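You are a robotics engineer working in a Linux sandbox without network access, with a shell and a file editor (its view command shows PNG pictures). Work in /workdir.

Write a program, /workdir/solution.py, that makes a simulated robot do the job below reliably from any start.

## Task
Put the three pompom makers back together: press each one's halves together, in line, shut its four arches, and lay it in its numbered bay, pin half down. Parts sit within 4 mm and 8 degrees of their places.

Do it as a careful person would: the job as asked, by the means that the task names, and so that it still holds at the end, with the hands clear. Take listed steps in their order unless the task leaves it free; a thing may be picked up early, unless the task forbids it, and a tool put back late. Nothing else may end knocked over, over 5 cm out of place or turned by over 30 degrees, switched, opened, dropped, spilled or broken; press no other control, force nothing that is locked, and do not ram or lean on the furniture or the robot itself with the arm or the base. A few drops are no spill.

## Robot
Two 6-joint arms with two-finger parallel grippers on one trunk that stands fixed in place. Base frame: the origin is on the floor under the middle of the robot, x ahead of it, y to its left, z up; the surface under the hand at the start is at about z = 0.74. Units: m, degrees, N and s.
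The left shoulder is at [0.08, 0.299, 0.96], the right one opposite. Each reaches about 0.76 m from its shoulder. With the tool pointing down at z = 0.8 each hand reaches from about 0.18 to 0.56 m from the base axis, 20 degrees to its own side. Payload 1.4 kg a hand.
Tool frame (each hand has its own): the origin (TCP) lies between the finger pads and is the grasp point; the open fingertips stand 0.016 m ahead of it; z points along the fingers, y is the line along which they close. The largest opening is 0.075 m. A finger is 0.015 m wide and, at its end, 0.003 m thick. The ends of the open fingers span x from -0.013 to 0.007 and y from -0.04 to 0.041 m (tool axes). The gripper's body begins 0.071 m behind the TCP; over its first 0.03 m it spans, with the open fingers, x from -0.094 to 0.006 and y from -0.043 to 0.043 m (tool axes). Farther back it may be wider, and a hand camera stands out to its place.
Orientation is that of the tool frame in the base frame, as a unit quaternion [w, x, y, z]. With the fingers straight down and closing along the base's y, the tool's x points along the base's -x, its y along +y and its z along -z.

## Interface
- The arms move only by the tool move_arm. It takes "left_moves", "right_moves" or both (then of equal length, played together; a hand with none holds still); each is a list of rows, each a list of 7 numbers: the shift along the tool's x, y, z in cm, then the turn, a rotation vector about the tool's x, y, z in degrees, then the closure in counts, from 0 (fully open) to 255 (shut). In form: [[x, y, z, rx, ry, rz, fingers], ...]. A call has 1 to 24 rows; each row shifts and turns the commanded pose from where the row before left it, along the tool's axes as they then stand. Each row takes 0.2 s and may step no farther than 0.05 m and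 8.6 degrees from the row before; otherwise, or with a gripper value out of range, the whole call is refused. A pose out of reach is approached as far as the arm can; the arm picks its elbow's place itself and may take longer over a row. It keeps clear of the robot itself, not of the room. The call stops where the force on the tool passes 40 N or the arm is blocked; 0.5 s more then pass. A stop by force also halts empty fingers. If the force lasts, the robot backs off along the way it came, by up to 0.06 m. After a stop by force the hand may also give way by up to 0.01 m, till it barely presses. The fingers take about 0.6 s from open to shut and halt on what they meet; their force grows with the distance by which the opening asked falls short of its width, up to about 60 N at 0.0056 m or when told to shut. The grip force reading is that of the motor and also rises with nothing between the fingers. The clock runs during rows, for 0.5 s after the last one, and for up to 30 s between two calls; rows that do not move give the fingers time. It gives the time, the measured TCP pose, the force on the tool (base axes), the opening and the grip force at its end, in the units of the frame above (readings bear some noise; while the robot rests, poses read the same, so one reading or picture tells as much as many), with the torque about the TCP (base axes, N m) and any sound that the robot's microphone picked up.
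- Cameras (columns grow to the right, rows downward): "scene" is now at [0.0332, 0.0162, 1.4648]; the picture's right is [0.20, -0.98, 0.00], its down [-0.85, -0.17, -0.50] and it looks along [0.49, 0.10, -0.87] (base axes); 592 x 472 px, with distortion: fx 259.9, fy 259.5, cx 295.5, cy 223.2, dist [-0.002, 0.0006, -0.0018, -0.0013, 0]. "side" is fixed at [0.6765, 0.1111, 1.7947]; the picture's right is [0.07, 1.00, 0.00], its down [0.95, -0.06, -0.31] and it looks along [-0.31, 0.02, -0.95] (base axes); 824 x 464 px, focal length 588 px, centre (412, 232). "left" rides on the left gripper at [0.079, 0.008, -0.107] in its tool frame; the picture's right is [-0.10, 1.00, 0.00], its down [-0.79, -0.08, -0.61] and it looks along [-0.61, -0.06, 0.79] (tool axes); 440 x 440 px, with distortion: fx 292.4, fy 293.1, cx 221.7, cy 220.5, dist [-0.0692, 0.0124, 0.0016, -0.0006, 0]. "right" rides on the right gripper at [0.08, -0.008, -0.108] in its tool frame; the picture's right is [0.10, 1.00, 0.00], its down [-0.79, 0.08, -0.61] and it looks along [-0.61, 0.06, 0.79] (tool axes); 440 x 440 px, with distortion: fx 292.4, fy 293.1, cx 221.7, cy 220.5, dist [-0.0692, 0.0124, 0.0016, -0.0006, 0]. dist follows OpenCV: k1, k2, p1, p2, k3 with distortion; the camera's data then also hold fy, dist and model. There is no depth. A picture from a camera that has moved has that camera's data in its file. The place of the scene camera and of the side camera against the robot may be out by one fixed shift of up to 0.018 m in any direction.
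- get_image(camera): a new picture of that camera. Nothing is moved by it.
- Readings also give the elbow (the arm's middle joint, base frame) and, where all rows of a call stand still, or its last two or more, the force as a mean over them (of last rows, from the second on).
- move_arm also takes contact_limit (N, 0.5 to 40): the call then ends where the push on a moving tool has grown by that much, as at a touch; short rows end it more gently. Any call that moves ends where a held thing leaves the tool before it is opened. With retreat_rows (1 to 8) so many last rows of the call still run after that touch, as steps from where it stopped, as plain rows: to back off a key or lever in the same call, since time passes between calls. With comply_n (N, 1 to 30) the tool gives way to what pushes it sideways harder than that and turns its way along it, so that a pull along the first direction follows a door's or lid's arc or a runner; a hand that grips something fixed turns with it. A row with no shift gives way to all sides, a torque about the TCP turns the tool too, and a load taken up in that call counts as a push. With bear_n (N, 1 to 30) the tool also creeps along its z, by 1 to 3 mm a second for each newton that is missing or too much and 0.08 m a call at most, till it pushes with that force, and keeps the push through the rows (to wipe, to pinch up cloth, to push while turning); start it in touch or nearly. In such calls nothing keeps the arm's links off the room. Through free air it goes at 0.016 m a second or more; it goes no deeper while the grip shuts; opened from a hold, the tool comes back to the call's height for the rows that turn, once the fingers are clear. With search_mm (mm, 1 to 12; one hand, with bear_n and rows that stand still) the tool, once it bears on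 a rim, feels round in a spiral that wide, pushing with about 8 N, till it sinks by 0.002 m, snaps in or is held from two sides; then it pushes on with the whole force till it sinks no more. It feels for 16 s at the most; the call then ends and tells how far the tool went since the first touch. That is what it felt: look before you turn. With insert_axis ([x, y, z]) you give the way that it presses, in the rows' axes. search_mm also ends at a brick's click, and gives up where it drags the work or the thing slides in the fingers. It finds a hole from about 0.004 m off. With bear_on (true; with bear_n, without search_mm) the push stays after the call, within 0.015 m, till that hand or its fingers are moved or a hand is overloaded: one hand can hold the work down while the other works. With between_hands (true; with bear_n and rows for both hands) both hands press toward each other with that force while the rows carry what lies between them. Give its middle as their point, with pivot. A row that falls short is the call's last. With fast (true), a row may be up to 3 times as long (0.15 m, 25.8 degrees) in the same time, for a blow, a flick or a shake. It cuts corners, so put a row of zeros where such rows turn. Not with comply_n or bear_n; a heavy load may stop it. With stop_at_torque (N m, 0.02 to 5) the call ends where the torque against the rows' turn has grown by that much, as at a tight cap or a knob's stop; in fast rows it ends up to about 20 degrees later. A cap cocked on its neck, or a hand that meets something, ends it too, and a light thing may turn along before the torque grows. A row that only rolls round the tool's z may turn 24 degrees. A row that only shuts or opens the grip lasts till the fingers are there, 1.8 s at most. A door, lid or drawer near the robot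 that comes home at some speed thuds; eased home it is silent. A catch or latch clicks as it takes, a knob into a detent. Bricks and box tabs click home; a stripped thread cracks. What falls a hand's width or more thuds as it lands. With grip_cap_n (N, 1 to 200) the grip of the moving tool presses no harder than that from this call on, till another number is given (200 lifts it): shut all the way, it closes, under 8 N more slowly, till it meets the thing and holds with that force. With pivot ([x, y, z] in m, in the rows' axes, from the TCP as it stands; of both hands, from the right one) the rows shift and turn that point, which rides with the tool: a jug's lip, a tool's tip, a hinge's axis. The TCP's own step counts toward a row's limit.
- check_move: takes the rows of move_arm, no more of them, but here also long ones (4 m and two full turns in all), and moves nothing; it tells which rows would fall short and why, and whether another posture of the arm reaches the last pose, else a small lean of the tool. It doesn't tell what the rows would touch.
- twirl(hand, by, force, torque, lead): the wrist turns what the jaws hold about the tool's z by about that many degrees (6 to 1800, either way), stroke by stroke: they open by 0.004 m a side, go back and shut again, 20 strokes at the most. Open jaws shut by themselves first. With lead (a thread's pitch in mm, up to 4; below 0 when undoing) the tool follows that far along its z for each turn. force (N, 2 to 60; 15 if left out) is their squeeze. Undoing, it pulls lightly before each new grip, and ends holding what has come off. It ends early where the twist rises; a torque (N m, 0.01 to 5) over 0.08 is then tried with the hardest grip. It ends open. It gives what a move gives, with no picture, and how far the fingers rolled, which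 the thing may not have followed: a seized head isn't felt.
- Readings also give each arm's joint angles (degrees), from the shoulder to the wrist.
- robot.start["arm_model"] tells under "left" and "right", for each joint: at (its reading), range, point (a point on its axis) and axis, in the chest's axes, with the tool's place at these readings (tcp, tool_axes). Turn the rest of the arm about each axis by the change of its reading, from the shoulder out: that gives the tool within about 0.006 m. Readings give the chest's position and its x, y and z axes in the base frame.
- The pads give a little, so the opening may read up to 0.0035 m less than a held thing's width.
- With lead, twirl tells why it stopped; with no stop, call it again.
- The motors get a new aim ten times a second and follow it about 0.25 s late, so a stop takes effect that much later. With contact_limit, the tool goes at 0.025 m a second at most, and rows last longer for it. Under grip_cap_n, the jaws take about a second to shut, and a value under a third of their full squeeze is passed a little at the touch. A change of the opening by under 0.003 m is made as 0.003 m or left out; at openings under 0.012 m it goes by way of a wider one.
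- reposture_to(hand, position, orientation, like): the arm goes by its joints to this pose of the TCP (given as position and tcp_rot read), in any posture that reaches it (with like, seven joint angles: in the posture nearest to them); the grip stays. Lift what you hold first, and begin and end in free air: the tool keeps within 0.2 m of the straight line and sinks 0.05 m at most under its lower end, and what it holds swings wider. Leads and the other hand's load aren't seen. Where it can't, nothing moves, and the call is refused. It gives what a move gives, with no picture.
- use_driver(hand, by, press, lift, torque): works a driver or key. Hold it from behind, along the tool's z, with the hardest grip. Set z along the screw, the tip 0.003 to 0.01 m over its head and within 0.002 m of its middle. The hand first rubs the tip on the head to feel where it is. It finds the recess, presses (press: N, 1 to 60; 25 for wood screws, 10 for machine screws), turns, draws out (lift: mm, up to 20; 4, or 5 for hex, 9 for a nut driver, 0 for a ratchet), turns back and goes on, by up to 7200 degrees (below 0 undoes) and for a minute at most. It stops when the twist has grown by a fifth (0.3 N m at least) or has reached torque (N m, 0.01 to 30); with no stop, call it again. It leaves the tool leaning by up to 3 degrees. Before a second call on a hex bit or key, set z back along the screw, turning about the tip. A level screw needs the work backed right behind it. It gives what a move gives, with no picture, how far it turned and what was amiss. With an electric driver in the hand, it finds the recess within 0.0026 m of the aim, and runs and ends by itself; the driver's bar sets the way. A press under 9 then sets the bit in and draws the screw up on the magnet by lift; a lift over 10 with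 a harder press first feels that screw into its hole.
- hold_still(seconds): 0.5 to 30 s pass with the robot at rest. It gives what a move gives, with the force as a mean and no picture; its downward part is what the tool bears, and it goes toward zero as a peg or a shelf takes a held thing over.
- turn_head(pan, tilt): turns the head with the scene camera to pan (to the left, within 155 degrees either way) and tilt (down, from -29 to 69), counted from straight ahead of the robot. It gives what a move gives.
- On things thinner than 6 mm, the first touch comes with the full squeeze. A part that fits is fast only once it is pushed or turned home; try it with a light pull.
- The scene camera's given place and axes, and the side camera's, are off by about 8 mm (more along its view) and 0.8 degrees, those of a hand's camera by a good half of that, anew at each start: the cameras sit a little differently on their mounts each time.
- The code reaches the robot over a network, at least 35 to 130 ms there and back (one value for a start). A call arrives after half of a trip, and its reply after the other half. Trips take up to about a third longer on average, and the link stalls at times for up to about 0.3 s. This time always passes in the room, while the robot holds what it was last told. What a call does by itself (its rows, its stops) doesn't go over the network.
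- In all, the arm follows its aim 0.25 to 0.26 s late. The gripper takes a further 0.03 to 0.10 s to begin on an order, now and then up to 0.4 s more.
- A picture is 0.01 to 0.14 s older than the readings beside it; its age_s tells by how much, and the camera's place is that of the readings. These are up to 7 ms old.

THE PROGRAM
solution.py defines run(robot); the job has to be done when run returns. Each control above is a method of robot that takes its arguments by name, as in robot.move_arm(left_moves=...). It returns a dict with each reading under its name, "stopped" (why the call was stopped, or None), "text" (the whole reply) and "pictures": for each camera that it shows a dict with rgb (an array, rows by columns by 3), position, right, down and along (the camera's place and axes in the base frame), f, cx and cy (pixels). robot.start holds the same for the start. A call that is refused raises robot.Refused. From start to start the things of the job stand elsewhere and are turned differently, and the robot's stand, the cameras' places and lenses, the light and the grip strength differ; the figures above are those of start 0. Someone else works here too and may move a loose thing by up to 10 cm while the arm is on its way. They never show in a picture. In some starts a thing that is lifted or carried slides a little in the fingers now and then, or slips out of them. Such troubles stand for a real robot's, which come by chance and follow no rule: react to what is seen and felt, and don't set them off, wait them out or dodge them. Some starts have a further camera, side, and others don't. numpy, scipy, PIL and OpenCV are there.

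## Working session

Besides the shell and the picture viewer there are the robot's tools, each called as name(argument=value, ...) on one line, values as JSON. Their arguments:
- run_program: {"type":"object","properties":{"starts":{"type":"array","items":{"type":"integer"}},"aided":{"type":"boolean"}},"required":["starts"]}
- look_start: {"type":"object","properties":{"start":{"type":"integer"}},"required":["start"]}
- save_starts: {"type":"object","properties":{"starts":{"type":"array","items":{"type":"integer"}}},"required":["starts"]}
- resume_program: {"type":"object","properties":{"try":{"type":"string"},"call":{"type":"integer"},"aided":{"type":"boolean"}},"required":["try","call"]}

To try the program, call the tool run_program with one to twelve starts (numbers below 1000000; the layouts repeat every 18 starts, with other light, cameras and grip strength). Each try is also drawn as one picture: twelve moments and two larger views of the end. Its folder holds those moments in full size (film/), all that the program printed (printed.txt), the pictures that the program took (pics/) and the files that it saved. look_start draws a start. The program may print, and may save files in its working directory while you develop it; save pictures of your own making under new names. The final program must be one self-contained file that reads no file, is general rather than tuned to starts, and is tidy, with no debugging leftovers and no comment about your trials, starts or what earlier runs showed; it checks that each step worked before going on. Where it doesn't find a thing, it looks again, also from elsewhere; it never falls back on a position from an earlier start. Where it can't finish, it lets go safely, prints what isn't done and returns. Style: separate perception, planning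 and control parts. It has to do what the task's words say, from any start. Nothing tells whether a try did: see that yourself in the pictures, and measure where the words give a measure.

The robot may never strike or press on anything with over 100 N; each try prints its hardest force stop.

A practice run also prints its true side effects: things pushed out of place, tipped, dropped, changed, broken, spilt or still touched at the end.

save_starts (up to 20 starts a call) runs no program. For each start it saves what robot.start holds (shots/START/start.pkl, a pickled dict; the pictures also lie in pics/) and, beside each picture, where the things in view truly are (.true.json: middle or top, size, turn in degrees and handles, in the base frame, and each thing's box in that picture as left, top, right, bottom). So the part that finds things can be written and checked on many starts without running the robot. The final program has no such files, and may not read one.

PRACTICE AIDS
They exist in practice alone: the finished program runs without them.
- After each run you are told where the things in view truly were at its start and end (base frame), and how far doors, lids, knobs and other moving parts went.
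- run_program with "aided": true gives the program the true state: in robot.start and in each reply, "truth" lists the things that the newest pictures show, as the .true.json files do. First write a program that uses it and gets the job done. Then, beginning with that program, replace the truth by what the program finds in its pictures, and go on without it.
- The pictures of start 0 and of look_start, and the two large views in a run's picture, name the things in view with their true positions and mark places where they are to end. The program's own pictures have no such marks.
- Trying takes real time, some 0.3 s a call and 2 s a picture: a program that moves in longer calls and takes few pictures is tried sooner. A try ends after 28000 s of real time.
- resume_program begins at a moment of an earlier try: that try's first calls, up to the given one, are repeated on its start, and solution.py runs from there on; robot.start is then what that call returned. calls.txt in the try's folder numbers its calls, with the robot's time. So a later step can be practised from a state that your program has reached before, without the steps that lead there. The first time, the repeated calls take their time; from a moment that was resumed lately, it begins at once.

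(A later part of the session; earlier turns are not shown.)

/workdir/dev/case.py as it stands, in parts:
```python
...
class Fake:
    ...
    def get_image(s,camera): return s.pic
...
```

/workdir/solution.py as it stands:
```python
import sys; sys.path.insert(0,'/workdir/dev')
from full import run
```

```bash
cd /workdir; cp tmp/sol_044.py solution.py; for s in 1023 1020 1041; do echo == $s; grep -E "SEATED|holder|board|!!!|over |lowered" runs/046_start$s/log.txt | cut -c1-230; done; grep -h -A3 '"maker holder"' -r shots/15/pics/*scene*.true.json | head -20
```

```text
== 1023
#4 t=2  board (536.0,-36.0,0.0 yaw 0.0 tilt 0.0) None
#7 t=10  holder True (0.8s) 0.94[-4.5 1.4 -2.3 | -1.4 0.7 1.1] ('(627.7,-51.3,-0.0 yaw -3.9 tilt 0.0)', 'err [ -2.35 -18.29  -0.  ] -4 tt0') lm1 chi 0.1/0.0
#9 t=14  holder True (1.1s) 0.88[-7.3 3.0 1.3 | -0.7 -0.3 0.2] ; 0.88[2.4 5.7 1.3 | -0.7 -0.3 6.3] ('(624.3,-35.6,0.4 yaw -1.0 tilt 0.3)', 'err [-5.68 -2.61  0.44] -1 tt0') lm2 chi 0.6/0.5
#16 t=27  holder True (1.8s) 0.57[-23.2 14.9 15.6 | 0.0 5.1 0.2] ; 0.65[5.1 14.1 14.7 | 2.1 -9.2 -1.5] ; 0.57[-51.0 7.1 54.5 | 3.9 -1.8 -0.7] ; 0.94[-33.1 -7.8 16.1 | 1.9 -2.1 -1.6] ('(623.0,-36.5,0.0 yaw -1.3 tilt 0.0)', 'err [-6
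#18 t=32  holder True (1.4s) 0.93[3.6 -4.5 -2.7 | -0.4 0.1 -0.3] ; 0.93[0.7 -0.9 -2.7 | -0.4 0.1 3.3] ('(621.1,-38.4,-0.3 yaw -1.4 tilt 0.1)', 'err [-8.86 -5.43 -0.31] -1 tt0') lm4 chi 0.3/0.4
#63 t=116  over (2.4s) [[0.87, 0.78], [0.87, 0.78], [0.87, 0.78]] rel [0.1 -0.5 16.4 | -0.2 -0.0 0.6] true [ 0.33 -1.   16.    1.  ]
#64 t=120  lowered (8.8s) (437.1,-64.6,17.5 yaw 111.1 tilt 0.2) (434.4,-64.1,16.0 yaw 110.9 tilt 0.2) [-0.9, 0.9, 3.3] ''
#144 t=270  over (3.8s) [[0.84, 0.77], [0.84, 0.77], [0.84, 0.77]] rel [-0.5 -0.8 21.3 | 0.6 0.1 -0.0] true bay [ 0.   -0.67 20.  ] 0 tt1
#147 t=280  over (4.7s) [[0.85, 0.77], [0.85, 0.77], [0.85, 0.77]] rel [-0.2 0.2 15.4 | 0.1 0.2 -0.1] true bay [ 0.  0. 15.] 0 tt1
#148 t=286  lowered (28.9s) (634.4,43.7,26.4 yaw 0.2 tilt 0.4) (624.1,-30.0,0.8 yaw 0.2 tilt 0.2) [-1.0, 0.7, 2.0] ''
#153 t=291 SEATED 38 (83.8s) [2.5 -1.2 1.3 | 0.7 0.4 0.5] bay [ 2.   -0.33  1.  ] 0 tt0 [-0.0, -0.0, 0.0, 0.0] [0. 0. 1. 1.]
#155 t=299  holder True (1.2s) 0.93[-0.7 -1.6 0.9 | -0.2 -0.2 -0.1] ; 0.93[-11.5 -1.2 2.1 | 0.0 -0.0 0.0] ('(622.2,-30.8,1.4 yaw 0.1 tilt 0.0)', 'err [-7.78  2.17  1.38] 0 tt0') lm7 chi 0.8/0.4
#157 t=303  holder True (1.1s) 0.93[0.9 1.2 -1.5 | 0.0 -0.0 0.4] ; 0.93[-6.9 2.4 -0.1 | 0.0 0.0 0.5] ('(622.9,-30.0,0.0 yaw 0.5 tilt 0.0)', 'err [-7.1   3.04  0.04] 0 tt0') lm8 chi 0.0/0.7
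#165 t=317  holder True (1.1s) 0.93[0.2 0.9 1.5 | 0.1 -0.1 -0.0] ; 0.93[-9.0 -1.1 1.7 | 0.1 -0.1 0.4] ('(622.6,-30.1,0.9 yaw 0.3 tilt 0.0)', 'err [-7.37  2.92  0.87] 0 tt0') lm9 chi 0.5/0.5
#167 t=321  holder True (1.4s) 0.93[0.2 -2.2 1.7 | 0.2 -0.4 -0.3] ; 0.93[-9.3 -6.4 2.7 | 0.2 -0.4 -0.0] ('(621.8,-32.5,1.7 yaw 0.0 tilt 0.4)', 'err [-8.16  0.47  1.71] 0 tt0') lm10 chi 1.2/0.7
#212 t=400  over (2.9s) [[0.88, 0.77], [0.88, 0.77], [0.88, 0.77]] rel [-0.1 1.4 15.4 | -0.4 -0.1 0.8] true [-0.67  1.33 16.    0.  ]
#217 t=406  over (4.1s) [[0.88, 0.76], [0.88, 0.76], [0.87, 0.76]] rel [-0.0 -1.2 13.2 | -1.1 -0.5 0.8] true [-0.33 -2.   12.    0.  ]
#222 t=412  over (2.7s) [[0.86, 0.76], [0.86, 0.76], [0.86, 0.76]] rel [-0.3 -0.7 13.3 | -1.0 -0.5 0.9] true [-0.67 -1.   12.    0.  ]
#224 t=415  over (2.6s) [[0.84, 0.75], [0.85, 0.75], [0.85, 0.75]] rel [-0.1 -0.4 11.1 | -0.7 -0.8 0.8] true [-0.33 -1.   10.    0.  ]
#225 t=419  lowered (30.5s) (427.8,-38.2,18.4 yaw -69.3 tilt 1.0) (426.7,-36.5,16.0 yaw -69.7 tilt 0.3) [-1.2, 0.2, 2.8] ''
#302 t=558  over (5.7s) [[0.8, 0.73], [0.54, 0.73], [0.8, 0.72]] rel [3.6 -0.1 27.7 | 0.3 -0.7 -0.5] true bay [ 4.    0.67 27.  ] -2 tt1
#307 t=566  over (5.9s) [[0.8, 0.74], [0.49, 0.74], [0.81, 0.74]] rel [-0.4 -1.3 18.9 | 0.0 0.3 -0.9] true bay [ 0.   -0.67 18.  ] -2 tt0
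#312 t=575  over (6.3s) [[0.81, 0.74], [0.62, 0.74], [0.82, 0.74]] rel [-0.5 0.7 18.3 | 0.5 0.2 -0.5] true bay [-1.    1.33 18.  ] -2 tt0
#313 t=583  lowered (42.0s) (630.7,-21.1,24.3 yaw -0.7 tilt 0.7) (620.9,-33.8,0.6 yaw -0.2 tilt 0.0) [-6.0, -3.0, 2.6] ''
#318 t=588 SEATED 48 (88.1s) [1.6 2.0 0.8 | -0.1 0.0 -1.2] bay [1.   2.33 1.  ] -2 tt0 [0.0, 0.0, 0.0, 0.0] [0. 0. 1. 1.]
#320 t=595  holder True (2.0s) 0.92[0.3 0.2 0.1 | -0.0 -0.5 -0.1] ; 0.92[-8.3 -1.9 1.2 | -0.0 -0.4 0.0] ('(621.3,-32.2,0.8 yaw -0.0 tilt 0.3)', 'err [-8.69  0.76  0.8 ] -0 tt0') lm13 chi 0.8/0.6
#322 t=599  holder True (1.8s) 0.93[-0.5 -2.0 0.4 | -0.1 0.0 -0.1] ; 0.93[-7.3 -4.3 1.3 | -0.1 -0.3 -0.2] ('(620.4,-34.1,1.1 yaw -0.1 tilt 0.3)', 'err [-9.55 -1.09  1.14] -0 tt0') lm14 chi 0.8/0.6
#330 t=615  holder True (2.3s) 0.93[0.8 0.2 -0.8 | 0.1 0.0 -0.3] ; 0.93[-8.7 -1.9 0.4 | 0.0 -0.2 -0.4] ('(621.2,-33.3,0.2 yaw -0.3 tilt 0.2)', 'err [-8.78 -0.34  0.18] -0 tt0') lm15 chi 0.4/0.7
#332 t=619  holder True (1.5s) 0.92[-0.1 1.0 -1.4 | -0.1 0.3 0.4] ; 0.92[-4.9 1.7 -1.1 | -0.1 0.1 0.1] ('(621.1,-32.4,-0.9 yaw 0.1 tilt 0.2)', 'err [-8.9   0.55 -0.89] 0 tt0') lm16 chi 0.6/0.7
#379 t=701  over (2.5s) [[0.86, 0.81], [0.86, 0.81], [0.86, 0.81]] rel [1.7 3.7 16.1 | -0.2 -0.5 0.1] true [ 1.  4. 17.  0.]
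#383 t=706  over (3.6s) [[0.86, 0.81], [0.86, 0.81], [0.86, 0.81]] rel [-0.1 -0.6 13.4 | -1.1 -0.5 0.1] true [-0.33 -0.33 14.    0.  ]
#384 t=711  lowered (16.3s) (422.0,-65.0,16.8 yaw -69.4 tilt 1.5) (424.6,-61.3,15.6 yaw -69.4 tilt 0.7) [-3.6, -1.2, 2.5] ''
#457 t=848  over (4.0s) [[0.83, 0.83], [0.83, 0.83], [0.83, 0.83]] rel [1.3 0.1 26.4 | 0.0 -0.3 0.3] true bay [ 1.    0.67 26.  ] 0 tt1
#458 t=856  lowered (12.7s) (633.1,-98.3,23.5 yaw 0.1 tilt 0.3) (620.6,-34.3,0.7 yaw 0.1 tilt 0.1) [-3.2, -0.2, 4.3] ''
#464 t=861 SEATED 58 (59.4s) [3.2 0.3 0.7 | -0.5 -0.1 -0.2] bay [3. 1. 1.] 0 tt0 [0.0, 0.0, -0.0, 0.0] [0. 0. 1. 0.]
#466 t=868  holder True (1.6s) 0.93[-1.3 2.0 -0.2 | -0.1 -0.5 0.1] ; 0.93[-7.7 -0.5 1.0 | -0.2 -0.4 0.0] ('(620.2,-32.7,0.8 yaw 0.0 tilt 0.4)', 'err [-9.75  0.26  0.84] 0 tt0') lm19 chi 0.9/0.5
#468 t=873  holder True (1.5s) 0.94[-0.1 -1.3 1.3 | 0.2 0.0 -0.1] ; 0.94[6.1 -0.0 2.1 | -0.0 -0.4 9.9] ('(620.1,-34.0,1.8 yaw -0.1 tilt 0.3)', 'err [-9.92 -0.99  1.79] -0 tt0') lm20 chi 1.1/0.3
#476 t=888  holder True (1.4s) 0.93[0.2 0.0 -1.3 | -0.1 0.1 -0.3] ; 0.93[-9.7 -2.0 0.5 | -0.1 -0.2 -0.3] ('(620.4,-33.6,0.4 yaw -0.3 tilt 0.2)', 'err [-9.62 -0.58  0.42] -0 tt0') lm21 chi 0.4/0.5
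#478 t=893  holder True (1.4s) 0.93[1.1 1.1 -0.6 | -0.1 -0.0 0.3] ; 0.93[-6.5 1.5 -0.2 | -0.2 -0.2 0.0] ('(621.4,-32.6,-0.2 yaw -0.0 tilt 0.2)', 'err [-8.59  0.36 -0.21] -0 tt0') lm22 chi 0.5/0.6
#484 t=907 !!! The 38 mm maker lies shut in its bay.
#484 t=907 !!! The 48 mm maker lies shut in its bay.
#484 t=907 !!! The 58 mm maker lies shut in its bay.
== 1020
#4 t=2  board (532.0,18.0,0.0 yaw 0.0 tilt 0.0) None
#7 t=9  holder True (1.0s) 0.66[-13.8 -7.9 10.9 | -4.4 5.9 -7.4] ; 0.94[-26.9 -8.5 12.3 | -3.5 -1.7 -7.3] ('(621.3,32.9,-0.0 yaw 2.5 tilt 0.1)', 'err [-8.75 15.92 -0.02] 3 tt0') lm1 chi 0.1/0.0
#9 t=14  holder True (1.1s) 0.90[2.3 2.2 -7.4 | 0.7 0.8 0.4] ; 0.90[3.5 1.2 -7.4 | 0.6 0.8 2.9] ('(618.4,23.6,-0.7 yaw 1.2 tilt 0.2)', 'err [-11.57   6.55  -0.72] 1 tt0') lm2 chi 0.6/0.4
#16 t=27  holder True (1.2s) 0.63[20.2 -2.3 -15.9 | 1.1 4.2 -1.1] ; 0.92[-2.4 -2.3 -14.1 | 1.1 2.9 -1.3] ; 0.92[15.9 5.3 -14.8 | 1.4 3.0 10.0] ('(626.3,23.9,-0.0 yaw 1.1 tilt 0.2)', 'err [-3.74  6.93 -0.04] 1 tt0') lm3 chi 0.4/0.1
#18 t=31  holder True (1.1s) 0.94[-1.7 -3.8 -0.4 | -0.3 -0.4 -0.2] ; 0.94[-5.5 -1.9 -0.3 | -0.2 -0.2 0.9] ('(621.9,19.5,0.6 yaw 0.6 tilt 0.0)', 'err [-8.12  2.53  0.61] 1 tt0') lm4 chi 0.3/0.5
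#68 t=120  over (1.9s) [[0.91, 0.78], [0.91, 0.78], [0.91, 0.78]] rel [3.8 -0.6 17.8 | -0.1 -0.6 0.0] true [ 4.  0. 18.  0.]
#73 t=124  over (2.2s) [[0.89, 0.76], [0.89, 0.76], [0.88, 0.76]] rel [-0.9 -0.1 13.1 | 0.3 0.6 0.3] true [-1.  0. 13.  0.]
#78 t=129  over (2.6s) [[0.88, 0.76], [0.88, 0.76], [0.75, 0.56]] rel [-1.8 -0.6 13.0 | -0.1 0.9 0.3] true [-1.33 -0.33 13.    1.  ]
#83 t=134  over (2.2s) [[0.87, 0.76], [0.87, 0.76], [0.87, 0.77]] rel [-0.7 -0.3 12.2 | -0.3 0.7 0.4] true [ 0.   -0.67 13.    1.  ]
#84 t=138  lowered (25.7s) (432.2,-59.9,17.0 yaw 110.1 tilt 0.8) (433.3,-56.5,16.0 yaw 110.1 tilt 0.1) [-1.6, -2.0, 1.9] ''
#165 t=290  over (4.1s) [[0.84, 0.77], [0.83, 0.77], [0.84, 0.77]] rel [2.0 -0.2 25.1 | -0.0 -0.4 -0.4] true bay [ 3.  0. 24.] 0 tt1
#170 t=296  over (4.5s) [[0.84, 0.81], [0.81, 0.81], [0.83, 0.81]] rel [-0.0 1.4 18.3 | -0.1 -0.2 -0.4] true bay [ 1.  1. 17.] 0 tt1
#175 t=303  over (4.3s) [[0.84, 0.81], [0.8, 0.81], [0.84, 0.81]] rel [-0.4 0.2 18.2 | -0.5 -0.1 -0.8] true bay [ 1.   -0.33 17.  ] -1 tt1
#178 t=312  over (4.1s) [[0.84, 0.76], [0.59, 0.76], [0.84, 0.76]] rel [7.2 -1.9 31.3 | -0.7 -1.8 -0.1] true bay [ 7. -1. 31.] 0 tt3
#180 t=317  over (3.7s) [[0.84, 0.81], [0.69, 0.81], [0.84, 0.81]] rel [-4.5 2.7 17.0 | 0.3 0.9 -0.0] true bay [-3.  2. 16.] 0 tt0
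#185 t=323  over (4.2s) [[0.84, 0.82], [0.67, 0.82], [0.84, 0.82]] rel [-1.8 -0.1 17.0 | -0.5 0.5 -0.4] true bay [-1.   -0.67 16.  ] 0 tt1
#186 t=330  lowered (69.7s) (630.9,91.5,24.1 yaw -0.1 tilt 0.8) (626.5,20.5,0.8 yaw 0.4 tilt 0.3) [-4.1, 1.0, 3.4] ''
#191 t=335 SEATED 38 (127.7s) [0.5 -1.6 1.0 | 0.7 0.3 0.6] bay [-0. -1.  1.] 0 tt0 [-0.0, -0.0, 0.0, 0.0] [0. 0. 1. 0.]
#193 t=341  holder True (1.1s) 0.93[-0.9 -0.5 1.3 | -0.2 -0.1 -0.1] ; 0.93[-9.3 -0.1 1.9 | -0.1 0.1 0.0] ('(624.5,18.5,1.5 yaw 0.1 tilt 0.2)', 'err [-5.53  1.53  1.47] 0 tt0') lm7 chi 0.8/0.4
#195 t=345  holder True (1.1s) 0.94[0.8 1.9 -0.6 | 0.2 -0.2 0.3] ; 0.94[-4.7 2.5 0.8 | 0.1 -0.0 0.4] ('(624.8,20.2,0.8 yaw 0.3 tilt 0.1)', 'err [-5.23  3.22  0.81] 0 tt0') lm8 chi 0.4/0.6
#203 t=359  holder True (1.1s) 0.93[-0.1 -0.0 -0.2 | -0.0 0.2 0.1] ; 0.93[-9.4 -1.8 0.6 | 0.0 0.1 0.4] ('(624.9,19.5,0.5 yaw 0.3 tilt 0.1)', 'err [-5.1   2.53  0.48] 0 tt0') lm9 chi 0.4/0.4
#205 t=364  holder True (1.1s) 0.94[-0.8 -2.7 1.0 | -0.1 -0.1 -0.3] ; 0.94[-8.0 -5.3 1.6 | -0.1 -0.0 0.1] ('(623.3,16.6,1.3 yaw 0.1 tilt 0.1)', 'err [-6.7  -0.35  1.34] 0 tt0') lm10 chi 0.7/0.8
#248 t=440  over (3.5s) [[0.88, 0.78], [0.88, 0.78], [0.88, 0.78]] rel [0.3 -1.3 14.6 | 0.2 -0.6 0.5] true [ 0. -1. 14.  0.]
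#253 t=446  over (3.7s) [[0.87, 0.77], [0.87, 0.77], [0.88, 0.77]] rel [0.5 -0.2 13.0 | 0.7 -0.8 0.5] true [ 0.67  0.   12.    0.  ]
#254 t=452  lowered (18.8s) (420.8,-58.8,17.7 yaw -69.4 tilt 1.4) (418.8,-58.0,15.5 yaw -69.5 tilt 0.3) [-0.9, -0.5, 3.6] ''
#332 t=597  over (5.3s) [[0.83, 0.84], [0.83, 0.84], [0.83, 0.84]] rel [1.0 0.8 20.7 | 0.3 0.8 0.4] true bay [ 1.  1. 20.] 0 tt1
#335 t=603  over (5.8s) [[0.83, 0.83], [0.76, 0.83], [0.83, 0.83]] rel [0.2 0.6 19.2 | 0.2 1.1 0.2] true bay [ 0.  1. 19.] 0 tt1
#336 t=611  lowered (23.8s) (633.9,28.4,23.4 yaw 0.4 tilt 0.6) (625.4,20.0,-0.2 yaw 0.5 tilt 0.2) [-2.9, 1.4, 2.0] ''
#341 t=616 SEATED 48 (70.7s) [2.8 -0.4 0.7 | 0.1 0.1 0.1] bay [1.   0.33 1.  ] 0 tt0 [0.0, 0.0, 0.0, 0.0] [ 0.   -0.33  1.    0.  ]
#343 t=621  holder True (1.3s) 0.92[-1.3 -2.0 1.2 | -0.4 -0.4 -0.4] ; 0.92[-8.8 0.5 2.1 | -0.3 -0.2 -0.1] ('(622.8,17.3,1.7 yaw -0.0 tilt 0.3)', 'err [-7.2   0.33  1.71] -0 tt0') lm13 chi 1.1/1.1
#345 t=626  holder True (1.4s) 0.93[2.2 1.9 -1.5 | 0.4 -0.1 0.3] ; 0.93[-5.0 3.2 0.2 | 0.1 -0.2 0.3] ('(624.7,19.0,0.2 yaw 0.3 tilt 0.2)', 'err [-5.28  2.01  0.18] 0 tt0') lm14 chi 0.4/0.4
#353 t=641  holder True (1.4s) 0.92[-0.4 0.8 -0.2 | 0.0 0.2 0.1] ; 0.92[-7.7 -0.1 -0.0 | 0.1 0.1 0.4] ('(624.4,19.3,0.0 yaw 0.3 tilt 0.1)', 'err [-5.58  2.27  0.  ] 0 tt0') lm15 chi 0.2/0.6
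#355 t=646  holder True (1.5s) 0.94[-0.9 -3.2 0.5 | -0.1 -0.2 -0.4] ; 0.94[-6.5 -4.0 0.5 | -0.0 -0.1 -0.1] ('(623.1,16.2,0.6 yaw -0.0 tilt 0.1)', 'err [-6.9  -0.75  0.59] -0 tt0') lm16 chi 0.4/1.3
#426 t=756  over (3.6s) [[0.81, 0.74], [0.81, 0.74], [0.81, 0.74]] rel [-1.0 0.1 18.3 | -0.2 -0.4 0.4] true [-1.33  0.   19.    0.  ]
#431 t=762  over (3.8s) [[0.78, 0.73], [0.78, 0.74], [0.78, 0.73]] rel [-0.7 -0.5 13.5 | -0.0 -0.7 0.5] true [-1.   -0.67 14.    0.  ]
#433 t=766  over (3.4s) [[0.79, 0.74], [0.79, 0.74], [0.79, 0.73]] rel [-0.1 -0.5 13.5 | 0.0 -0.7 0.5] true [-0.33  0.   14.    0.  ]
#434 t=771  lowered (25.0s) (422.2,-57.3,17.3 yaw -54.5 tilt 1.0) (420.6,-55.0,16.2 yaw -54.7 tilt 0.3) [0.0, 0.3, 3.8] ''
#516 t=914  over (4.3s) [[0.83, 0.76], [0.68, 0.76], [0.83, 0.76]] rel [1.8 -0.7 25.9 | 0.2 -0.0 -0.1] true bay [ 2.  0. 25.] -1 tt0
#518 t=919  over (4.6s) [[0.85, 0.78], [0.49, 0.78], [0.85, 0.78]] rel [-0.2 -0.6 18.6 | 0.4 0.1 0.0] true bay [ 0.  0. 18.] -1 tt0
#519 t=926  lowered (20.2s) (631.2,-45.9,24.5 yaw 0.2 tilt 0.5) (622.6,14.7,0.8 yaw -0.1 tilt 0.4) [-1.5, -0.9, 3.3] ''
#524 t=930 SEATED 58 (65.6s) [1.4 0.6 0.8 | -0.7 0.1 -0.8] bay [1. 1. 1.] -1 tt0 [-0.0, -0.0, 0.0, 0.0] [0. 0. 1. 0.]
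#526 t=937  holder True (1.9s) 0.92[1.4 0.2 -0.4 | 0.4 -0.3 -0.2] ; 0.93[-10.2 -1.0 0.8 | 0.3 -0.0 0.1] ('(623.6,16.9,0.6 yaw 0.1 tilt 0.2)', 'err [-6.42 -0.1   0.55] 0 tt0') lm19 chi 0.6/0.7
#528 t=942  holder True (1.4s) 0.94[-1.1 -2.4 0.9 | -0.4 -0.3 -0.4] ; 0.94[6.4 0.4 1.6 | -0.2 -0.3 9.7] ('(622.1,14.5,1.4 yaw -0.3 tilt 0.3)', 'err [-7.87 -2.5   1.39] -0 tt0') lm20 chi 0.9/1.2
#536 t=956  holder True (1.6s) 0.92[-0.1 0.7 -1.0 | 0.1 0.1 0.0] ; 0.92[-6.0 -0.8 0.4 | -0.0 -0.1 -0.3] ('(622.0,15.7,0.4 yaw -0.2 tilt 0.1)', 'err [-7.95 -1.31  0.37] -0 tt0') lm21 chi 0.3/0.8
#538 t=962  holder True (1.7s) 0.92[1.7 2.7 -0.4 | 0.1 0.1 0.4] ; 0.92[-4.3 2.5 0.0 | 0.1 -0.0 0.2] ('(623.2,18.2,0.1 yaw 0.1 tilt 0.1)', 'err [-6.79  1.2   0.12] 0 tt0') lm22 chi 0.2/1.3
#544 t=977 !!! The 38 mm maker lies shut in its bay.
#544 t=977 !!! The 48 mm maker lies shut in its bay.
#544 t=977 !!! The 58 mm maker lies shut in its bay.
== 1041
#5 t=6  board (546.0,-26.0,0.0 yaw 0.0 tilt 0.0) [0.536, -0.03, 0.744]
#8 t=14  holder True (0.9s) 0.91[-4.8 0.3 -1.6 | -0.9 0.2 1.0] ('(625.7,-51.2,-0.0 yaw -4.1 tilt 0.0)', 'err [ -4.28 -18.19  -0.02] -4 tt0') lm1 chi 0.0/0.0
#10 t=19  holder True (1.0s) 0.93[-7.4 1.4 1.8 | -0.4 -0.5 0.5] ; 0.93[2.3 6.2 1.8 | -0.4 -0.4 6.4] ('(623.8,-38.7,0.7 yaw -1.1 tilt 0.2)', 'err [-6.18 -5.71  0.68] -1 tt0') lm2 chi 0.6/0.6
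#17 t=32  holder True (2.2s) 0.53[-45.1 9.0 32.5 | 1.4 4.7 2.3] ; 0.41[-73.4 7.3 66.0 | 4.2 -3.9 5.1] ; 0.45[-75.3 11.9 67.3 | 7.3 -3.1 10.0] ; 0.64[-17.5 -6.1 13.0 | 2.4 5.8 -1.9] ; 0.94[-29.9 -5.8 14.2 | 2.2 -2.0 -2.2] ('(622.4,
#19 t=37  holder True (1.2s) 0.92[4.2 -4.0 -2.2 | -0.5 -0.2 -0.3] ; 0.92[0.5 -1.9 -2.2 | -0.5 -0.2 2.9] ('(620.9,-41.3,-0.3 yaw -1.7 tilt 0.1)', 'err [-9.06 -8.26 -0.33] -2 tt0') lm4 chi 0.3/0.4
#74 t=132  over (2.8s) [[0.86, 0.78], [0.86, 0.78], [0.86, 0.78]] rel [1.7 1.8 18.1 | 0.3 -0.2 0.7] true [ 2.33  1.   17.    0.  ]
#77 t=137  over (2.4s) [[0.83, 0.78], [0.85, 0.78], [0.84, 0.78]] rel [-0.3 -0.7 12.3 | -0.2 -0.0 0.7] true [ 0.33 -1.   11.    0.  ]
#78 t=141  lowered (14.1s) (433.4,-55.5,17.3 yaw 111.1 tilt 0.4) (432.8,-52.4,15.9 yaw 111.0 tilt 0.5) [-1.1, -0.4, 4.6] ''
#180 t=344  over (4.2s) [[0.83, 0.63], [0.83, 0.62], [0.83, 0.64]] rel [0.6 -1.6 20.5 | 0.7 -1.0 1.0] true bay [ 2.   -1.67 19.  ] 3 tt2
#185 t=351  over (4.6s) [[0.82, 0.7], [0.82, 0.7], [0.82, 0.7]] rel [-1.3 2.0 16.7 | 1.6 -0.6 1.9] true bay [ 0.    1.67 16.  ] 3 tt2
#190 t=359  over (4.7s) [[0.82, 0.66], [0.8, 0.67], [0.82, 0.65]] rel [1.2 -0.7 20.1 | 1.1 -1.1 2.1] true bay [ 3.   -0.67 19.  ] 3 tt2
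#195 t=366  over (4.7s) [[0.83, 0.72], [0.83, 0.72], [0.83, 0.69]] rel [-0.1 -0.9 22.9 | 1.2 -0.5 2.3] true bay [ 1.   -1.33 22.  ] 3 tt1
#198 t=377  over (5.2s) [[0.85, 0.77], [0.85, 0.77], [0.85, 0.77]] rel [-3.5 -1.3 10.9 | 0.4 0.7 0.3] true bay [-2.67 -2.   10.  ] 0 tt1
#203 t=384  over (4.9s) [[0.84, 0.77], [0.84, 0.76], [0.84, 0.76]] rel [-0.3 0.5 19.9 | 0.8 0.3 0.6] true bay [ 1.    0.33 19.  ] 1 tt0
#206 t=394  over (4.4s) [[0.83, 0.73], [0.83, 0.73], [0.83, 0.73]] rel [2.5 -1.3 23.1 | -0.1 -0.7 0.1] true bay [ 4. -2. 22.] 0 tt2
#211 t=402  over (4.3s) [[0.85, 0.76], [0.85, 0.75], [0.85, 0.76]] rel [-0.3 0.4 19.0 | 0.1 -0.0 0.0] true bay [ 1.  0. 18.] 0 tt1
#214 t=412  over (4.3s) [[0.84, 0.72], [0.84, 0.72], [0.84, 0.71]] rel [1.6 0.2 26.3 | -0.2 -0.5 0.0] true bay [ 3.   -0.33 25.  ] 0 tt1
#217 t=422  over (4.4s) [[0.85, 0.77], [0.85, 0.77], [0.85, 0.77]] rel [-1.5 2.1 13.4 | 0.2 0.6 0.0] true bay [ 0.  2. 12.] 0 tt1
#222 t=430  over (4.3s) [[0.84, 0.78], [0.84, 0.78], [0.84, 0.78]] rel [-0.8 0.5 19.2 | -0.2 0.4 -0.2] true bay [ 0.  0. 18.] 0 tt1
#225 t=440  over (4.5s) [[0.84, 0.73], [0.8, 0.73], [0.83, 0.67]] rel [4.5 0.4 25.9 | -0.9 -1.6 0.1] true bay [ 6.   -0.33 25.  ] 0 tt3
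#229 t=447  lowered FAILED (174.6s) (630.7,41.3,42.6 yaw -0.2 tilt 0.9) (623.8,-31.4,0.6 yaw 0.1 tilt 0.2) [-12.3, 5.0, 0.1] ''
#229 t=447 SEATED 38 FAILED (236.3s) None bay [ 0.  0. 17.] 0 tt2 [-0.0, -0.0, -0.0, -0.0] [0.   0.33 1.   1.  ]
#229 t=447 !!! Looking again, because the 38 mm maker does not go home on the holder.
#243 t=478  holder True (1.0s) 0.93[-2.3 -3.4 0.2 | -0.3 -0.2 -0.2] ; 0.93[-8.4 -0.7 0.7 | -0.2 -0.0 -0.1] ('(621.4,-32.9,0.7 yaw -0.1 tilt 0.1)', 'err [-8.56  0.06  0.69] -0 tt0') lm6 chi 0.4/0.9
#245 t=483  holder True (1.2s) 0.92[1.6 2.0 -1.2 | 0.1 -0.3 0.4] ; 0.92[1.0 5.1 -0.5 | -0.0 -0.4 5.3] ('(622.7,-31.4,-0.2 yaw 0.2 tilt 0.3)', 'err [-7.28  1.59 -0.2 ] 0 tt0') lm7 chi 0.6/0.7
#252 t=496  holder True (1.0s) 0.92[0.2 0.4 1.2 | 0.0 -0.0 0.0] ; 0.92[-7.1 -1.0 1.0 | -0.0 -0.3 0.2] ('(622.5,-31.7,0.4 yaw 0.2 tilt 0.2)', 'err [-7.55  1.29  0.45] 0 tt0') lm8 chi 0.6/0.5
#254 t=500  holder True (1.1s) 0.94[-1.6 -2.5 -0.7 | 0.0 0.1 -0.4] ; 0.94[-3.1 -4.2 -0.2 | 0.0 -0.2 -0.2] ('(620.3,-34.1,0.0 yaw -0.3 tilt 0.2)', 'err [-9.7  -1.14  0.01] -0 tt0') lm9 chi 0.3/1.0
#291 t=572  over (4.9s) [[0.85, 0.74], [0.84, 0.74], [0.85, 0.75]] rel [-1.1 0.9 20.1 | 0.7 0.5 0.5] true bay [ 0.    0.67 19.  ] 1 tt0
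#296 t=579  over (5.6s) [[0.84, 0.75], [0.65, 0.75], [0.84, 0.75]] rel [0.8 2.6 18.0 | 1.0 -0.3 1.3] true bay [ 2.    2.33 17.  ] 2 tt1
#301 t=586  over (4.6s) [[0.85, 0.73], [0.76, 0.74], [0.85, 0.73]] rel [0.8 -0.1 20.6 | 0.3 -0.3 0.8] true bay [ 2.   -0.33 19.  ] 1 tt1
#304 t=597  over (4.8s) [[0.83, 0.72], [0.83, 0.72], [0.83, 0.72]] rel [-0.4 -1.5 26.0 | -0.3 -0.1 -0.4] true bay [ 1.   -2.33 25.  ] 0 tt1
#309 t=604  over (4.8s) [[0.84, 0.74], [0.84, 0.74], [0.84, 0.74]] rel [-1.0 0.9 17.7 | 0.6 -0.3 0.1] true bay [ 0.    0.67 17.  ] 1 tt1
#314 t=612  over (4.8s) [[0.85, 0.74], [0.76, 0.74], [0.85, 0.72]] rel [-0.0 0.4 19.0 | 0.3 -0.7 0.3] true bay [ 1.  0. 18.] 1 tt1
#315 t=619  lowered (77.0s) (629.8,40.6,25.4 yaw 0.1 tilt 0.9) (622.6,-31.3,0.4 yaw 0.0 tilt 0.1) [-1.1, 0.9, 3.7] ''
#320 t=624 SEATED 38 (134.2s) [1.5 -0.8 1.4 | 0.7 0.4 0.8] bay [1. 0. 1.] 0 tt0 [0.0, -0.0, 0.0, 0.0] [0. 0. 1. 1.]
#322 t=633  holder True (1.2s) 0.92[0.8 0.1 0.3 | -0.0 -0.2 0.1] ; 0.92[-7.8 -0.8 0.9 | 0.1 -0.3 -0.2] ('(621.8,-32.6,0.5 yaw -0.2 tilt 0.3)', 'err [-8.16  0.37  0.51] -0 tt0') lm12 chi 0.6/0.4
#324 t=638  holder True (1.4s) 0.92[-0.1 1.5 -0.2 | -0.0 -0.1 0.5] ; 0.92[1.8 4.9 0.3 | 0.1 -0.4 5.3] ('(621.5,-31.4,0.3 yaw 0.3 tilt 0.3)', 'err [-8.46  1.63  0.33] 0 tt0') lm13 chi 0.7/0.9
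#332 t=652  holder True (1.3s) 0.91[-0.3 0.4 0.7 | -0.0 -0.0 -0.1] ; 0.91[-6.8 -1.0 1.0 | 0.0 -0.4 0.2] ('(621.1,-31.6,0.6 yaw 0.2 tilt 0.3)', 'err [-8.88  1.42  0.64] 0 tt0') lm14 chi 0.7/0.7
#334 t=656  holder True (1.4s) 0.93[-0.0 -2.0 -0.7 | 0.1 -0.1 -0.4] ; 0.93[-2.9 -3.6 -0.1 | 0.1 -0.4 -0.2] ('(620.6,-33.6,-0.1 yaw -0.2 tilt 0.3)', 'err [-9.35 -0.58 -0.05] -0 tt0') lm15 chi 0.7/0.7
#382 t=743  over (3.1s) [[0.86, 0.77], [0.86, 0.77], [0.87, 0.78]] rel [0.7 1.7 14.8 | -0.0 -0.5 0.7] true [ 0.67  2.   15.    0.  ]
#387 t=749  over (3.2s) [[0.84, 0.74], [0.84, 0.74], [0.84, 0.74]] rel [5.5 1.1 14.7 | -0.4 -1.1 0.8] true [ 5.33  1.   15.    0.  ]
#392 t=755  over (3.5s) [[0.85, 0.78], [0.85, 0.78], [0.85, 0.78]] rel [-1.1 -0.5 13.8 | -0.4 0.4 0.6] true [-1.   -0.33 13.    0.  ]
#394 t=759  over (3.3s) [[0.86, 0.78], [0.85, 0.78], [0.86, 0.78]] rel [0.4 0.1 13.2 | -0.2 0.0 0.6] true [ 0.33  0.33 13.    0.  ]
#395 t=764  lowered (33.5s) (431.7,-78.9,17.6 yaw -68.6 tilt 0.3) (432.6,-76.8,16.2 yaw -69.1 tilt 0.4) [-2.6, -0.7, 3.1] ''
#469 t=907  over (6.2s) [[0.8, 0.75], [0.47, 0.75], [0.81, 0.75]] rel [0.7 -2.7 23.6 | -0.1 0.0 -0.2] true bay [ 1. -2. 23.] -2 tt0
#474 t=916  over (6.0s) [[0.8, 0.75], [0.5, 0.74], [0.8, 0.75]] rel [0.3 1.2 21.3 | 0.5 0.0 0.4] true bay [ 1.    2.33 21.  ] -1 tt0
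#479 t=925  over (6.2s) [[0.81, 0.75], [0.38, 0.74], [0.81, 0.75]] rel [-1.3 -1.0 15.8 | 0.1 0.3 0.1] true bay [-1.   -0.33 15.  ] -1 tt0
#484 t=934  over (6.4s) [[0.81, 0.74], [0.5, 0.74], [0.81, 0.74]] rel [-2.7 -0.7 17.0 | 0.3 0.8 0.3] true bay [-3.    0.33 16.  ] -1 tt1
#489 t=943  over (6.3s) [[0.8, 0.74], [0.45, 0.75], [0.81, 0.75]] rel [1.0 -0.8 21.5 | -0.0 -0.2 0.0] true bay [ 1. -0. 21.] -1 tt0
#490 t=952  lowered (75.8s) (632.5,-21.3,24.9 yaw -0.2 tilt 0.4) (620.7,-33.7,0.5 yaw -0.2 tilt 0.1) [-0.3, -0.5, 2.0] ''
#495 t=957 SEATED 48 (124.7s) [2.5 -0.1 0.8 | -0.2 0.1 -0.6] bay [2.   0.67 1.  ] -1 tt0 [0.0, 0.0, 0.0, 0.0] [0. 0. 1. 0.]
#497 t=964  holder True (1.3s) 0.92[-0.0 -0.1 0.2 | 0.1 -0.7 -0.1] ; 0.92[-8.1 -1.9 1.3 | 0.1 -0.5 -0.2] ('(621.5,-32.1,0.9 yaw -0.2 tilt 0.5)', 'err [-8.49  0.9   0.86] -0 tt0') lm18 chi 1.1/0.8
#499 t=969  holder True (1.6s) 0.93[-1.2 -2.2 -0.4 | -0.2 -0.0 -0.2] ; 0.93[-3.8 -4.3 0.5 | -0.1 -0.5 -0.4] ('(620.1,-34.1,0.5 yaw -0.4 tilt 0.5)', 'err [-9.92 -1.13  0.52] -0 tt0') lm19 chi 1.0/1.1
#507 t=985  holder True (1.3s) 0.92[1.4 0.6 -1.3 | 0.3 0.0 0.0] ; 0.92[-6.5 -1.6 -0.8 | 0.3 -0.4 -0.3] ('(621.4,-33.2,-0.7 yaw -0.3 tilt 0.5)', 'err [-8.55 -0.23 -0.68] -0 tt0') lm20 chi 1.0/0.6
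#509 t=990  holder True (1.5s) 0.91[0.0 0.1 0.5 | -0.2 0.1 0.2] ; 0.91[1.5 4.9 -0.2 | 0.0 -0.3 4.9] ('(621.5,-33.2,-0.2 yaw -0.1 tilt 0.2)', 'err [-8.53 -0.16 -0.23] -0 tt0') lm21 chi 0.5/0.3
#554 t=1073  over (3.0s) [[0.8, 0.77], [0.8, 0.77], [0.8, 0.77]] rel [4.4 2.9 19.6 | 0.5 -0.8 0.2] true [ 3.67  3.   19.    0.  ]
#557 t=1077  over (2.7s) [[0.76, 0.77], [0.78, 0.77], [0.76, 0.76]] rel [-0.2 -0.2 13.3 | 0.1 -0.1 0.0] true [-0.67  0.   14.    0.  ]
#560 t=1084  over (2.6s) [[0.8, 0.76], [0.81, 0.76], [0.8, 0.76]] rel [-2.5 -1.6 11.5 | -0.1 0.6 -0.3] true [-2.67 -1.   12.    0.  ]
#565 t=1090  over (3.6s) [[0.81, 0.77], [0.81, 0.77], [0.81, 0.77]] rel [2.0 2.2 15.8 | 0.4 0.0 -0.3] true [ 1.67  2.   16.    0.  ]
#570 t=1096  over (2.4s) [[0.78, 0.77], [0.78, 0.77], [0.78, 0.77]] rel [2.1 0.8 14.5 | 0.1 0.2 -0.1] true [ 1.67  1.   15.    0.  ]
#575 t=1102  over (2.7s) [[0.74, 0.76], [0.74, 0.76], [0.75, 0.77]] rel [-0.8 0.1 12.7 | -0.1 0.7 -0.5] true [-0.67  0.   13.    0.  ]
#576 t=1106  lowered (47.2s) (434.6,-76.8,16.5 yaw -55.2 tilt 0.3) (435.0,-75.9,15.8 yaw -54.9 tilt 0.4) [0.8, 1.4, 4.1] ''
#644 t=1246  over (3.9s) [[0.8, 0.78], [0.5, 0.78], [0.8, 0.78]] rel [2.5 -1.5 23.9 | 0.1 -0.5 -0.7] true bay [ 2.   -0.67 24.  ] -1 tt1
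#649 t=1253  over (4.1s) [[0.8, 0.79], [0.37, 0.78], [0.8, 0.79]] rel [1.1 0.9 19.6 | 0.4 -0.4 -0.6] true bay [ 1.    1.67 19.  ] -1 tt1
#654 t=1260  over (4.0s) [[0.8, 0.78], [0.39, 0.78], [0.8, 0.78]] rel [2.3 0.1 22.7 | -0.0 -0.5 -1.0] true bay [ 2.    0.67 23.  ] -1 tt1
#659 t=1267  over (4.3s) [[0.81, 0.79], [0.6, 0.78], [0.81, 0.79]] rel [-1.1 0.3 20.4 | -0.1 0.3 -1.0] true bay [-2.    0.67 20.  ] -1 tt0
#660 t=1274  lowered (44.1s) (628.7,-95.3,23.4 yaw -1.0 tilt 0.2) (620.7,-35.1,0.7 yaw -0.3 tilt 0.2) [4.7, 1.3, 3.6] ''
#665 t=1279 SEATED 58 (84.8s) [1.4 1.5 -0.1 | -0.5 -0.3 -2.0] bay [-0.    1.67  1.  ] -1 tt0 [-0.0, -0.0, 0.0, 0.0] [ 0.  0.  1. -1.]
#667 t=1287  holder True (1.5s) 0.92[0.2 -1.0 -0.0 | 0.2 -0.6 -0.3] ; 0.92[-2.0 0.8 1.6 | 0.1 -0.3 4.8] ('(620.0,-33.1,1.2 yaw -0.2 tilt 0.3)', 'err [-10.01  -0.08   1.23] -0 tt0') lm20 chi 0.8/0.2
#669 t=1292  holder True (1.4s) 0.94[-0.4 -0.6 -1.0 | -0.0 0.1 -0.0] ; 0.94[-0.4 -1.6 0.3 | 0.1 -0.1 4.8] ('(619.6,-33.5,0.3 yaw -0.2 tilt 0.2)', 'err [-10.4   -0.55   0.32] -0 tt0') lm21 chi 0.4/0.7
#677 t=1308  holder True (1.4s) 0.92[-0.2 -0.0 0.4 | 0.0 -0.2 -0.2] ; 0.92[-2.5 0.4 0.6 | 0.1 -0.3 4.6] ('(619.5,-33.2,0.5 yaw -0.4 tilt 0.3)', 'err [-10.45  -0.2    0.49] -0 tt0') lm22 chi 0.7/0.6
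#679 t=1313  holder True (1.5s) 0.91[0.7 0.6 0.1 | -0.2 0.1 0.2] ; 0.91[0.2 5.4 0.6 | -0.1 -0.1 4.9] ('(620.2,-32.5,0.4 yaw -0.1 tilt 0.2)', 'err [-9.82  0.48  0.43] -0 tt0') lm23 chi 0.4/0.2
#685 t=1329 !!! The 38 mm maker lies shut in its bay.
#685 t=1329 !!! The 48 mm maker lies shut in its bay.
#685 t=1329 !!! The 58 mm maker lies shut in its bay.
```

```bash
cd /workdir; wc -l runs/045_start1023/calls.txt; head -5 runs/045_start1023/calls.txt | cut -c1-200; tail -5 runs/045_start1023/calls.txt | cut -c1-200; ls runs/045_start1023/pics | head -100 | tr '\n' ' '; cat dev/pv.py
```

```text
507 runs/045_start1023/calls.txt
1 0.1 s get_image
2 0.8 s get_image
3 2.3 s turn_head
4 2.3 s get_image
5 8.1 s move_arm
503 925.9 s get_image
504 927.9 s move_arm
505 928.0 s get_image
506 933.0 s move_arm
507 936.2 s move_arm
000_left.json 000_left.png 000_right.json 000_right.png 000_scene.json 000_scene.png 000_side.json 000_side.png 001_left.json 001_left.png 002_right.json 002_right.png 004_scene.json 004_scene.png 008_left.json 008_left.png 011_left.json 011_left.png 013_left.json 013_left.png 016_left.json 016_left.png 020_right.json 020_right.png 023_right.json 023_right.png 025_right.json 025_right.png 028_right.json 028_right.png 032_left.json 032_left.png 035_left.json 035_left.png 049_left.json 049_left.png 052_left.json 052_left.png 060_left.json 060_left.png 066_right.json 066_right.png 068_right.json 068_right.png 080_right.json 080_right.png 084_right.json 084_right.png 086_right.json 086_right.png 089_right.json 089_right.png 095_right.json 095_right.png 096_right.json 096_right.png 105_right.json 105_right.png 109_right.json 109_right.png 114_left.json 114_left.png 145_right.json 145_right.png 148_right.json 148_right.png 151_right.json 151_right.png 166_left.json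 166_left.png 168_left.json 168_left.png 179_left.json 179_left.png 181_left.json 181_left.png 185_left.json 185_left.png 188_left.json 188_left.png 192_left.json 192_left.png 197_left.json 197_left.png 201_left.json 201_left.png 207_left.json 207_left.png 211_left.json 211_left.png 213_left.json 213_left.png 215_left.json 215_left.png 217_left.json 217_left.png 222_right.json 222_right.png 224_right.json 224_right.png """pv.py RUN from to: contact sheet of a try's pictures."""
import json,glob,cv2,numpy as np,sys,os
os.chdir('/workdir/runs/'+sys.argv[1])
fs=sorted(glob.glob('pics/*_left.png')+glob.glob('pics/*_right.png'))
fs=[f for f in fs if int(sys.argv[2])<=int(f[5:8])<=int(sys.argv[3])]
ims=[]
for f in fs:
    j=json.load(open(f[:-3]+'json')); print(f[5:-4],np.round(j['position'],3),np.round(j['along'],2))
    im=cv2.resize(cv2.imread(f),(300,300),interpolation=cv2.INTER_AREA); cv2.putText(im,f[5:-4],(5,20),0,0.6,(0,255,255),2); ims.append(im)
while len(ims)%6: ims.append(0*ims[0])
cv2.imwrite('/workdir/tmp/v.jpg',np.vstack([np.hstack(ims[i:i+6]) for i in range(0,len(ims),6)]))
```

```bash
cd /workdir; cat > solution.py <<'EOF'
def run(robot):
    seen = {}
    for cam in ("scene", "left", "right"):
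        for t in robot.get_image(camera=cam).get("truth", []):
            if "holder" in t["name"] or "half" in t["name"] or "board" in t["name"]:
                seen[(t["name"], tuple(t["size"]))] = t
    for t in seen.values():
        print(t["name"], t["centre"], t["yaw"], t["tilt"], t["size"])
EOF
```

```text
(no output)
```

resume_program(try="045_start1023", call=507, aided=true)

```text
start 1023: the program ran to its end; ended at 936 s after 3 calls; force stops 0; side effects: none; picture: runs/047_start1023/film.png
truly, at the start (base frame, m): pin half middle [0.484, 0.021, 0.762], turned 95.0 degrees; pin half middle [0.557, 0.393, 0.762], turned 154.0 degrees; pin half middle [0.504, 0.277, 0.762], turned -161.0 degrees; socket half middle [0.54, -0.458, 0.757], turned 162.0 degrees; socket half middle [0.49, -0.221, 0.757], turned 16.0 degrees; socket half middle [0.521, -0.288, 0.757], turned 4.0 degrees; white first upper arch middle [0.488, -0.44, 0.754], turned to 166.0 degrees (shut 0.0, open 180.0); blue second upper arch middle [0.446, -0.296, 0.754], turned to 169.0 degrees (shut 0.0, open 180.0); teal first lower arch middle [0.497, 0.42, 0.76], turned to 170.0 degrees (shut 0.0, open 180.0); teal second upper arch middle [0.428, -0.241, 0.754], turned to 170.0 degrees (shut 0.0, open 180.0); blue first lower arch middle [0.433, 0.251, 0.761], turned to 168.0 degrees (shut 0.0, open 180.0); white second upper arch middle [0.593, -0.473, 0.754], turned to 171.0 degrees (shut 0.0, open 180.0); blue second lower arch middle [0.575, 0.304, 0.761], turned to 170.0 degrees (shut 0.0, open 180.0); teal second lower arch middle [0.616, 0.366, 0.76], turned to 169.0 degrees (shut 0.0, open 180.0); blue first upper arch middle [0.596, -0.279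, 0.754], turned to 170.0 degrees (shut 0.0, open 180.0); teal first upper arch middle [0.553, -0.202, 0.754], turned to 168.0 degrees (shut 0.0, open 180.0)
truly, at the end (base frame, m): pin half middle [0.64, 0.044, 0.77], turned -180.0 degrees; pin half middle [0.641, -0.017, 0.77], turned 178.0 degrees; pin half middle [0.64, -0.093, 0.77], turned 179.0 degrees; socket half middle [0.64, 0.044, 0.782], turned -179.0 degrees; socket half middle [0.641, -0.017, 0.782], turned -1.0 degrees; socket half middle [0.64, -0.093, 0.782], turned -1.0 degrees; pompom kit box middle [0.444, -0.809, 0.758], turned 3.0 degrees
truly, parts that move: white first upper arch turns from 0 (shut) to 180 (open) degrees: 166 at the start, 0 to 166 on the way, 0 at the end; blue second upper arch turns from 0 (shut) to 180 (open) degrees: 169 at the start, -0 to 169 on the way, 0 at the end; teal first lower arch turns from 0 (shut) to 180 (open) degrees: 170 at the start, -0 to 170 on the way, 0 at the end; teal second upper arch turns from 0 (shut) to 180 (open) degrees: 170 at the start, 0 to 170 on the way, 0 at the end; blue first lower arch turns from 0 (shut) to 180 (open) degrees: 168 at the start, -0 to 168 on the way, 0 at the end; white second upper arch turns from 0 (shut) to 180 (open) degrees: 171 at the start, -0 to 171 on the way, 0 at the end; blue second lower arch turns from 0 (shut) to 180 (open) degrees: 170 at the start, -0 to 170.2 on the way, 0 at the end; teal second lower arch turns from 0 (shut) to 180 (open) degrees: 169 at the start, -0 to 169 on the way, 0 at the end
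pin half [0.64, 0.044, 0.77] -180.0 0 [0.069, 0.028, 0.026]
pin half [0.641, -0.017, 0.77] 178.0 0 [0.079, 0.035, 0.026]
pin half [0.64, -0.093, 0.77] 179.0 0 [0.089, 0.043, 0.026]
socket half [0.64, 0.044, 0.782] -179.0 0 [0.069, 0.028, 0.016]
socket half [0.641, -0.017, 0.782] -1.0 0 [0.079, 0.035, 0.016]
socket half [0.64, -0.093, 0.782] -1.0 0 [0.089, 0.043, 0.016]
```

```bash
cd /workdir; cp tmp/sol_044.py solution.py
```

```text
(no output)
```

```bash
cd /workdir; cat > solution.py <<'EOF'
def run(robot):
    seen = {}
    for p in ([0.42, 0.10, 0.95], [0.44, 0.0, 0.93]):
        robot.reposture_to(hand="left", position=p, orientation=[0, 0, 1, 0])
        for t in robot.get_image(camera="left").get("truth", []):
            if "holder" in t["name"] or "half" in t["name"] or "board" in t["name"] or "bay" in t["name"]:
                seen[(t["name"], tuple(t["size"]))] = t
    for t in seen.values():
        print(t)
EOF
```

```text
(no output)
```

resume_program(try="045_start1023", call=507, aided=true)

```text
start 1023: the program crashed; ended at 938 s after 3 calls; force stops 0; side effects: none; picture: runs/048_start1023/film.png
truly, at the start (base frame, m): pin half middle [0.484, 0.021, 0.762], turned 95.0 degrees; pin half middle [0.557, 0.393, 0.762], turned 154.0 degrees; pin half middle [0.504, 0.277, 0.762], turned -161.0 degrees; socket half middle [0.54, -0.458, 0.757], turned 162.0 degrees; socket half middle [0.49, -0.221, 0.757], turned 16.0 degrees; socket half middle [0.521, -0.288, 0.757], turned 4.0 degrees; white first upper arch middle [0.488, -0.44, 0.754], turned to 166.0 degrees (shut 0.0, open 180.0); blue second upper arch middle [0.446, -0.296, 0.754], turned to 169.0 degrees (shut 0.0, open 180.0); teal first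 lower arch middle [0.497, 0.42, 0.76], turned to 170.0 degrees (shut 0.0, open 180.0); teal second upper arch middle [0.428, -0.241, 0.754], turned to 170.0 degrees (shut 0.0, open 180.0); blue first lower arch middle [0.433, 0.251, 0.761], turned to 168.0 degrees (shut 0.0, open 180.0); white second upper arch middle [0.593, -0.473, 0.754], turned to 171.0 degrees (shut 0.0, open 180.0); blue second lower arch middle [0.575, 0.304, 0.761], turned to 170.0 degrees (shut 0.0, open 180.0); teal second lower arch middle [0.616, 0.366, 0.76], turned to 169.0 degrees (shut 0.0, open 180.0); blue first upper arch middle [0.596, -0.279, 0.754], turned to 170.0 degrees (shut 0.0, open 180.0); teal first upper arch middle [0.553, -0.202, 0.754], turned to 168.0 degrees (shut 0.0, open 180.0)
truly, at the end (base frame, m): pin half middle [0.64, 0.044, 0.77], turned -180.0 degrees; pin half middle [0.64, -0.093, 0.77], turned 179.0 degrees; socket half middle [0.64, 0.044, 0.782], turned -179.0 degrees; socket half middle [0.641, -0.017, 0.782], turned -1.0 degrees; socket half middle [0.64, -0.093, 0.782], turned -1.0 degrees; work board middle [0.536, -0.03, 0.744], turned -90.0 degrees; white first upper arch middle [0.637, 0.049, 0.779], turned to 0.0 degrees (shut 0.0, open 180.0); white first lower arch middle [0.637, 0.049, 0.768], turned to 0.0 degrees (shut 0.0, open 180.0); white second upper arch middle [0.644, 0.038, 0.779], turned to 0.0 degrees (shut 0.0, open 180.0); white second lower arch middle [0.644, 0.038, 0.768], turned to 0.0 degrees (shut 0.0, open 180.0); teal second upper arch middle [0.638, -0.01, 0.779], turned to 0.0 degrees (shut 0.0, open 180.0); teal first lower arch middle [0.638, -0.01, 0.768], turned to 0.0 degrees (shut 0.0, open 180.0); teal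 first upper arch middle [0.644, -0.025, 0.779], turned to 0.0 degrees (shut 0.0, open 180.0); maker holder middle [0.63, -0.03, 0.759], turned -90.0 degrees; blue second upper arch middle [0.637, -0.084, 0.778], turned to 0.0 degrees (shut 0.0, open 180.0); blue first lower arch middle [0.637, -0.084, 0.769], turned to 0.0 degrees (shut 0.0, open 180.0)
truly, parts that move: white first upper arch turns from 0 (shut) to 180 (open) degrees: 166 at the start, 0 to 166 on the way, 0 at the end; blue second upper arch turns from 0 (shut) to 180 (open) degrees: 169 at the start, 0 to 169 on the way, 0 at the end; teal first lower arch turns from 0 (shut) to 180 (open) degrees: 170 at the start, 0 to 170 on the way, 0 at the end; teal second upper arch turns from 0 (shut) to 180 (open) degrees: 170 at the start, 0 to 170 on the way, 0 at the end; blue first lower arch turns from 0 (shut) to 180 (open) degrees: 168 at the start, 0 to 168 on the way, 0 at the end; white second upper arch turns from 0 (shut) to 180 (open) degrees: 171 at the start, 0 to 171 on the way, 0 at the end; blue second lower arch turns from 0 (shut) to 180 (open) degrees: 170 at the start, 170 to 170 on the way, 170 at the end; teal second lower arch turns from 0 (shut) to 180 (open) degrees: 169 at the start, 0 to 169 on the way, 0 at the end
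Traceback (most recent call last):
  File "solution.py", line 4, in run
    robot.reposture_to(hand="left", position=p, orientation=[0, 0, 1, 0])
    ~~~~~~~~~~~~~~~~~~^^^^^^^^^^^^^^^^^^^^^^^^^^^^^^^^^^^^^^^^^^^^^^^^^^^
Refused: it found no way there; nothing moved
```

```bash
cd /workdir; cp tmp/sol_044.py solution.py
```

```text
(no output)
```

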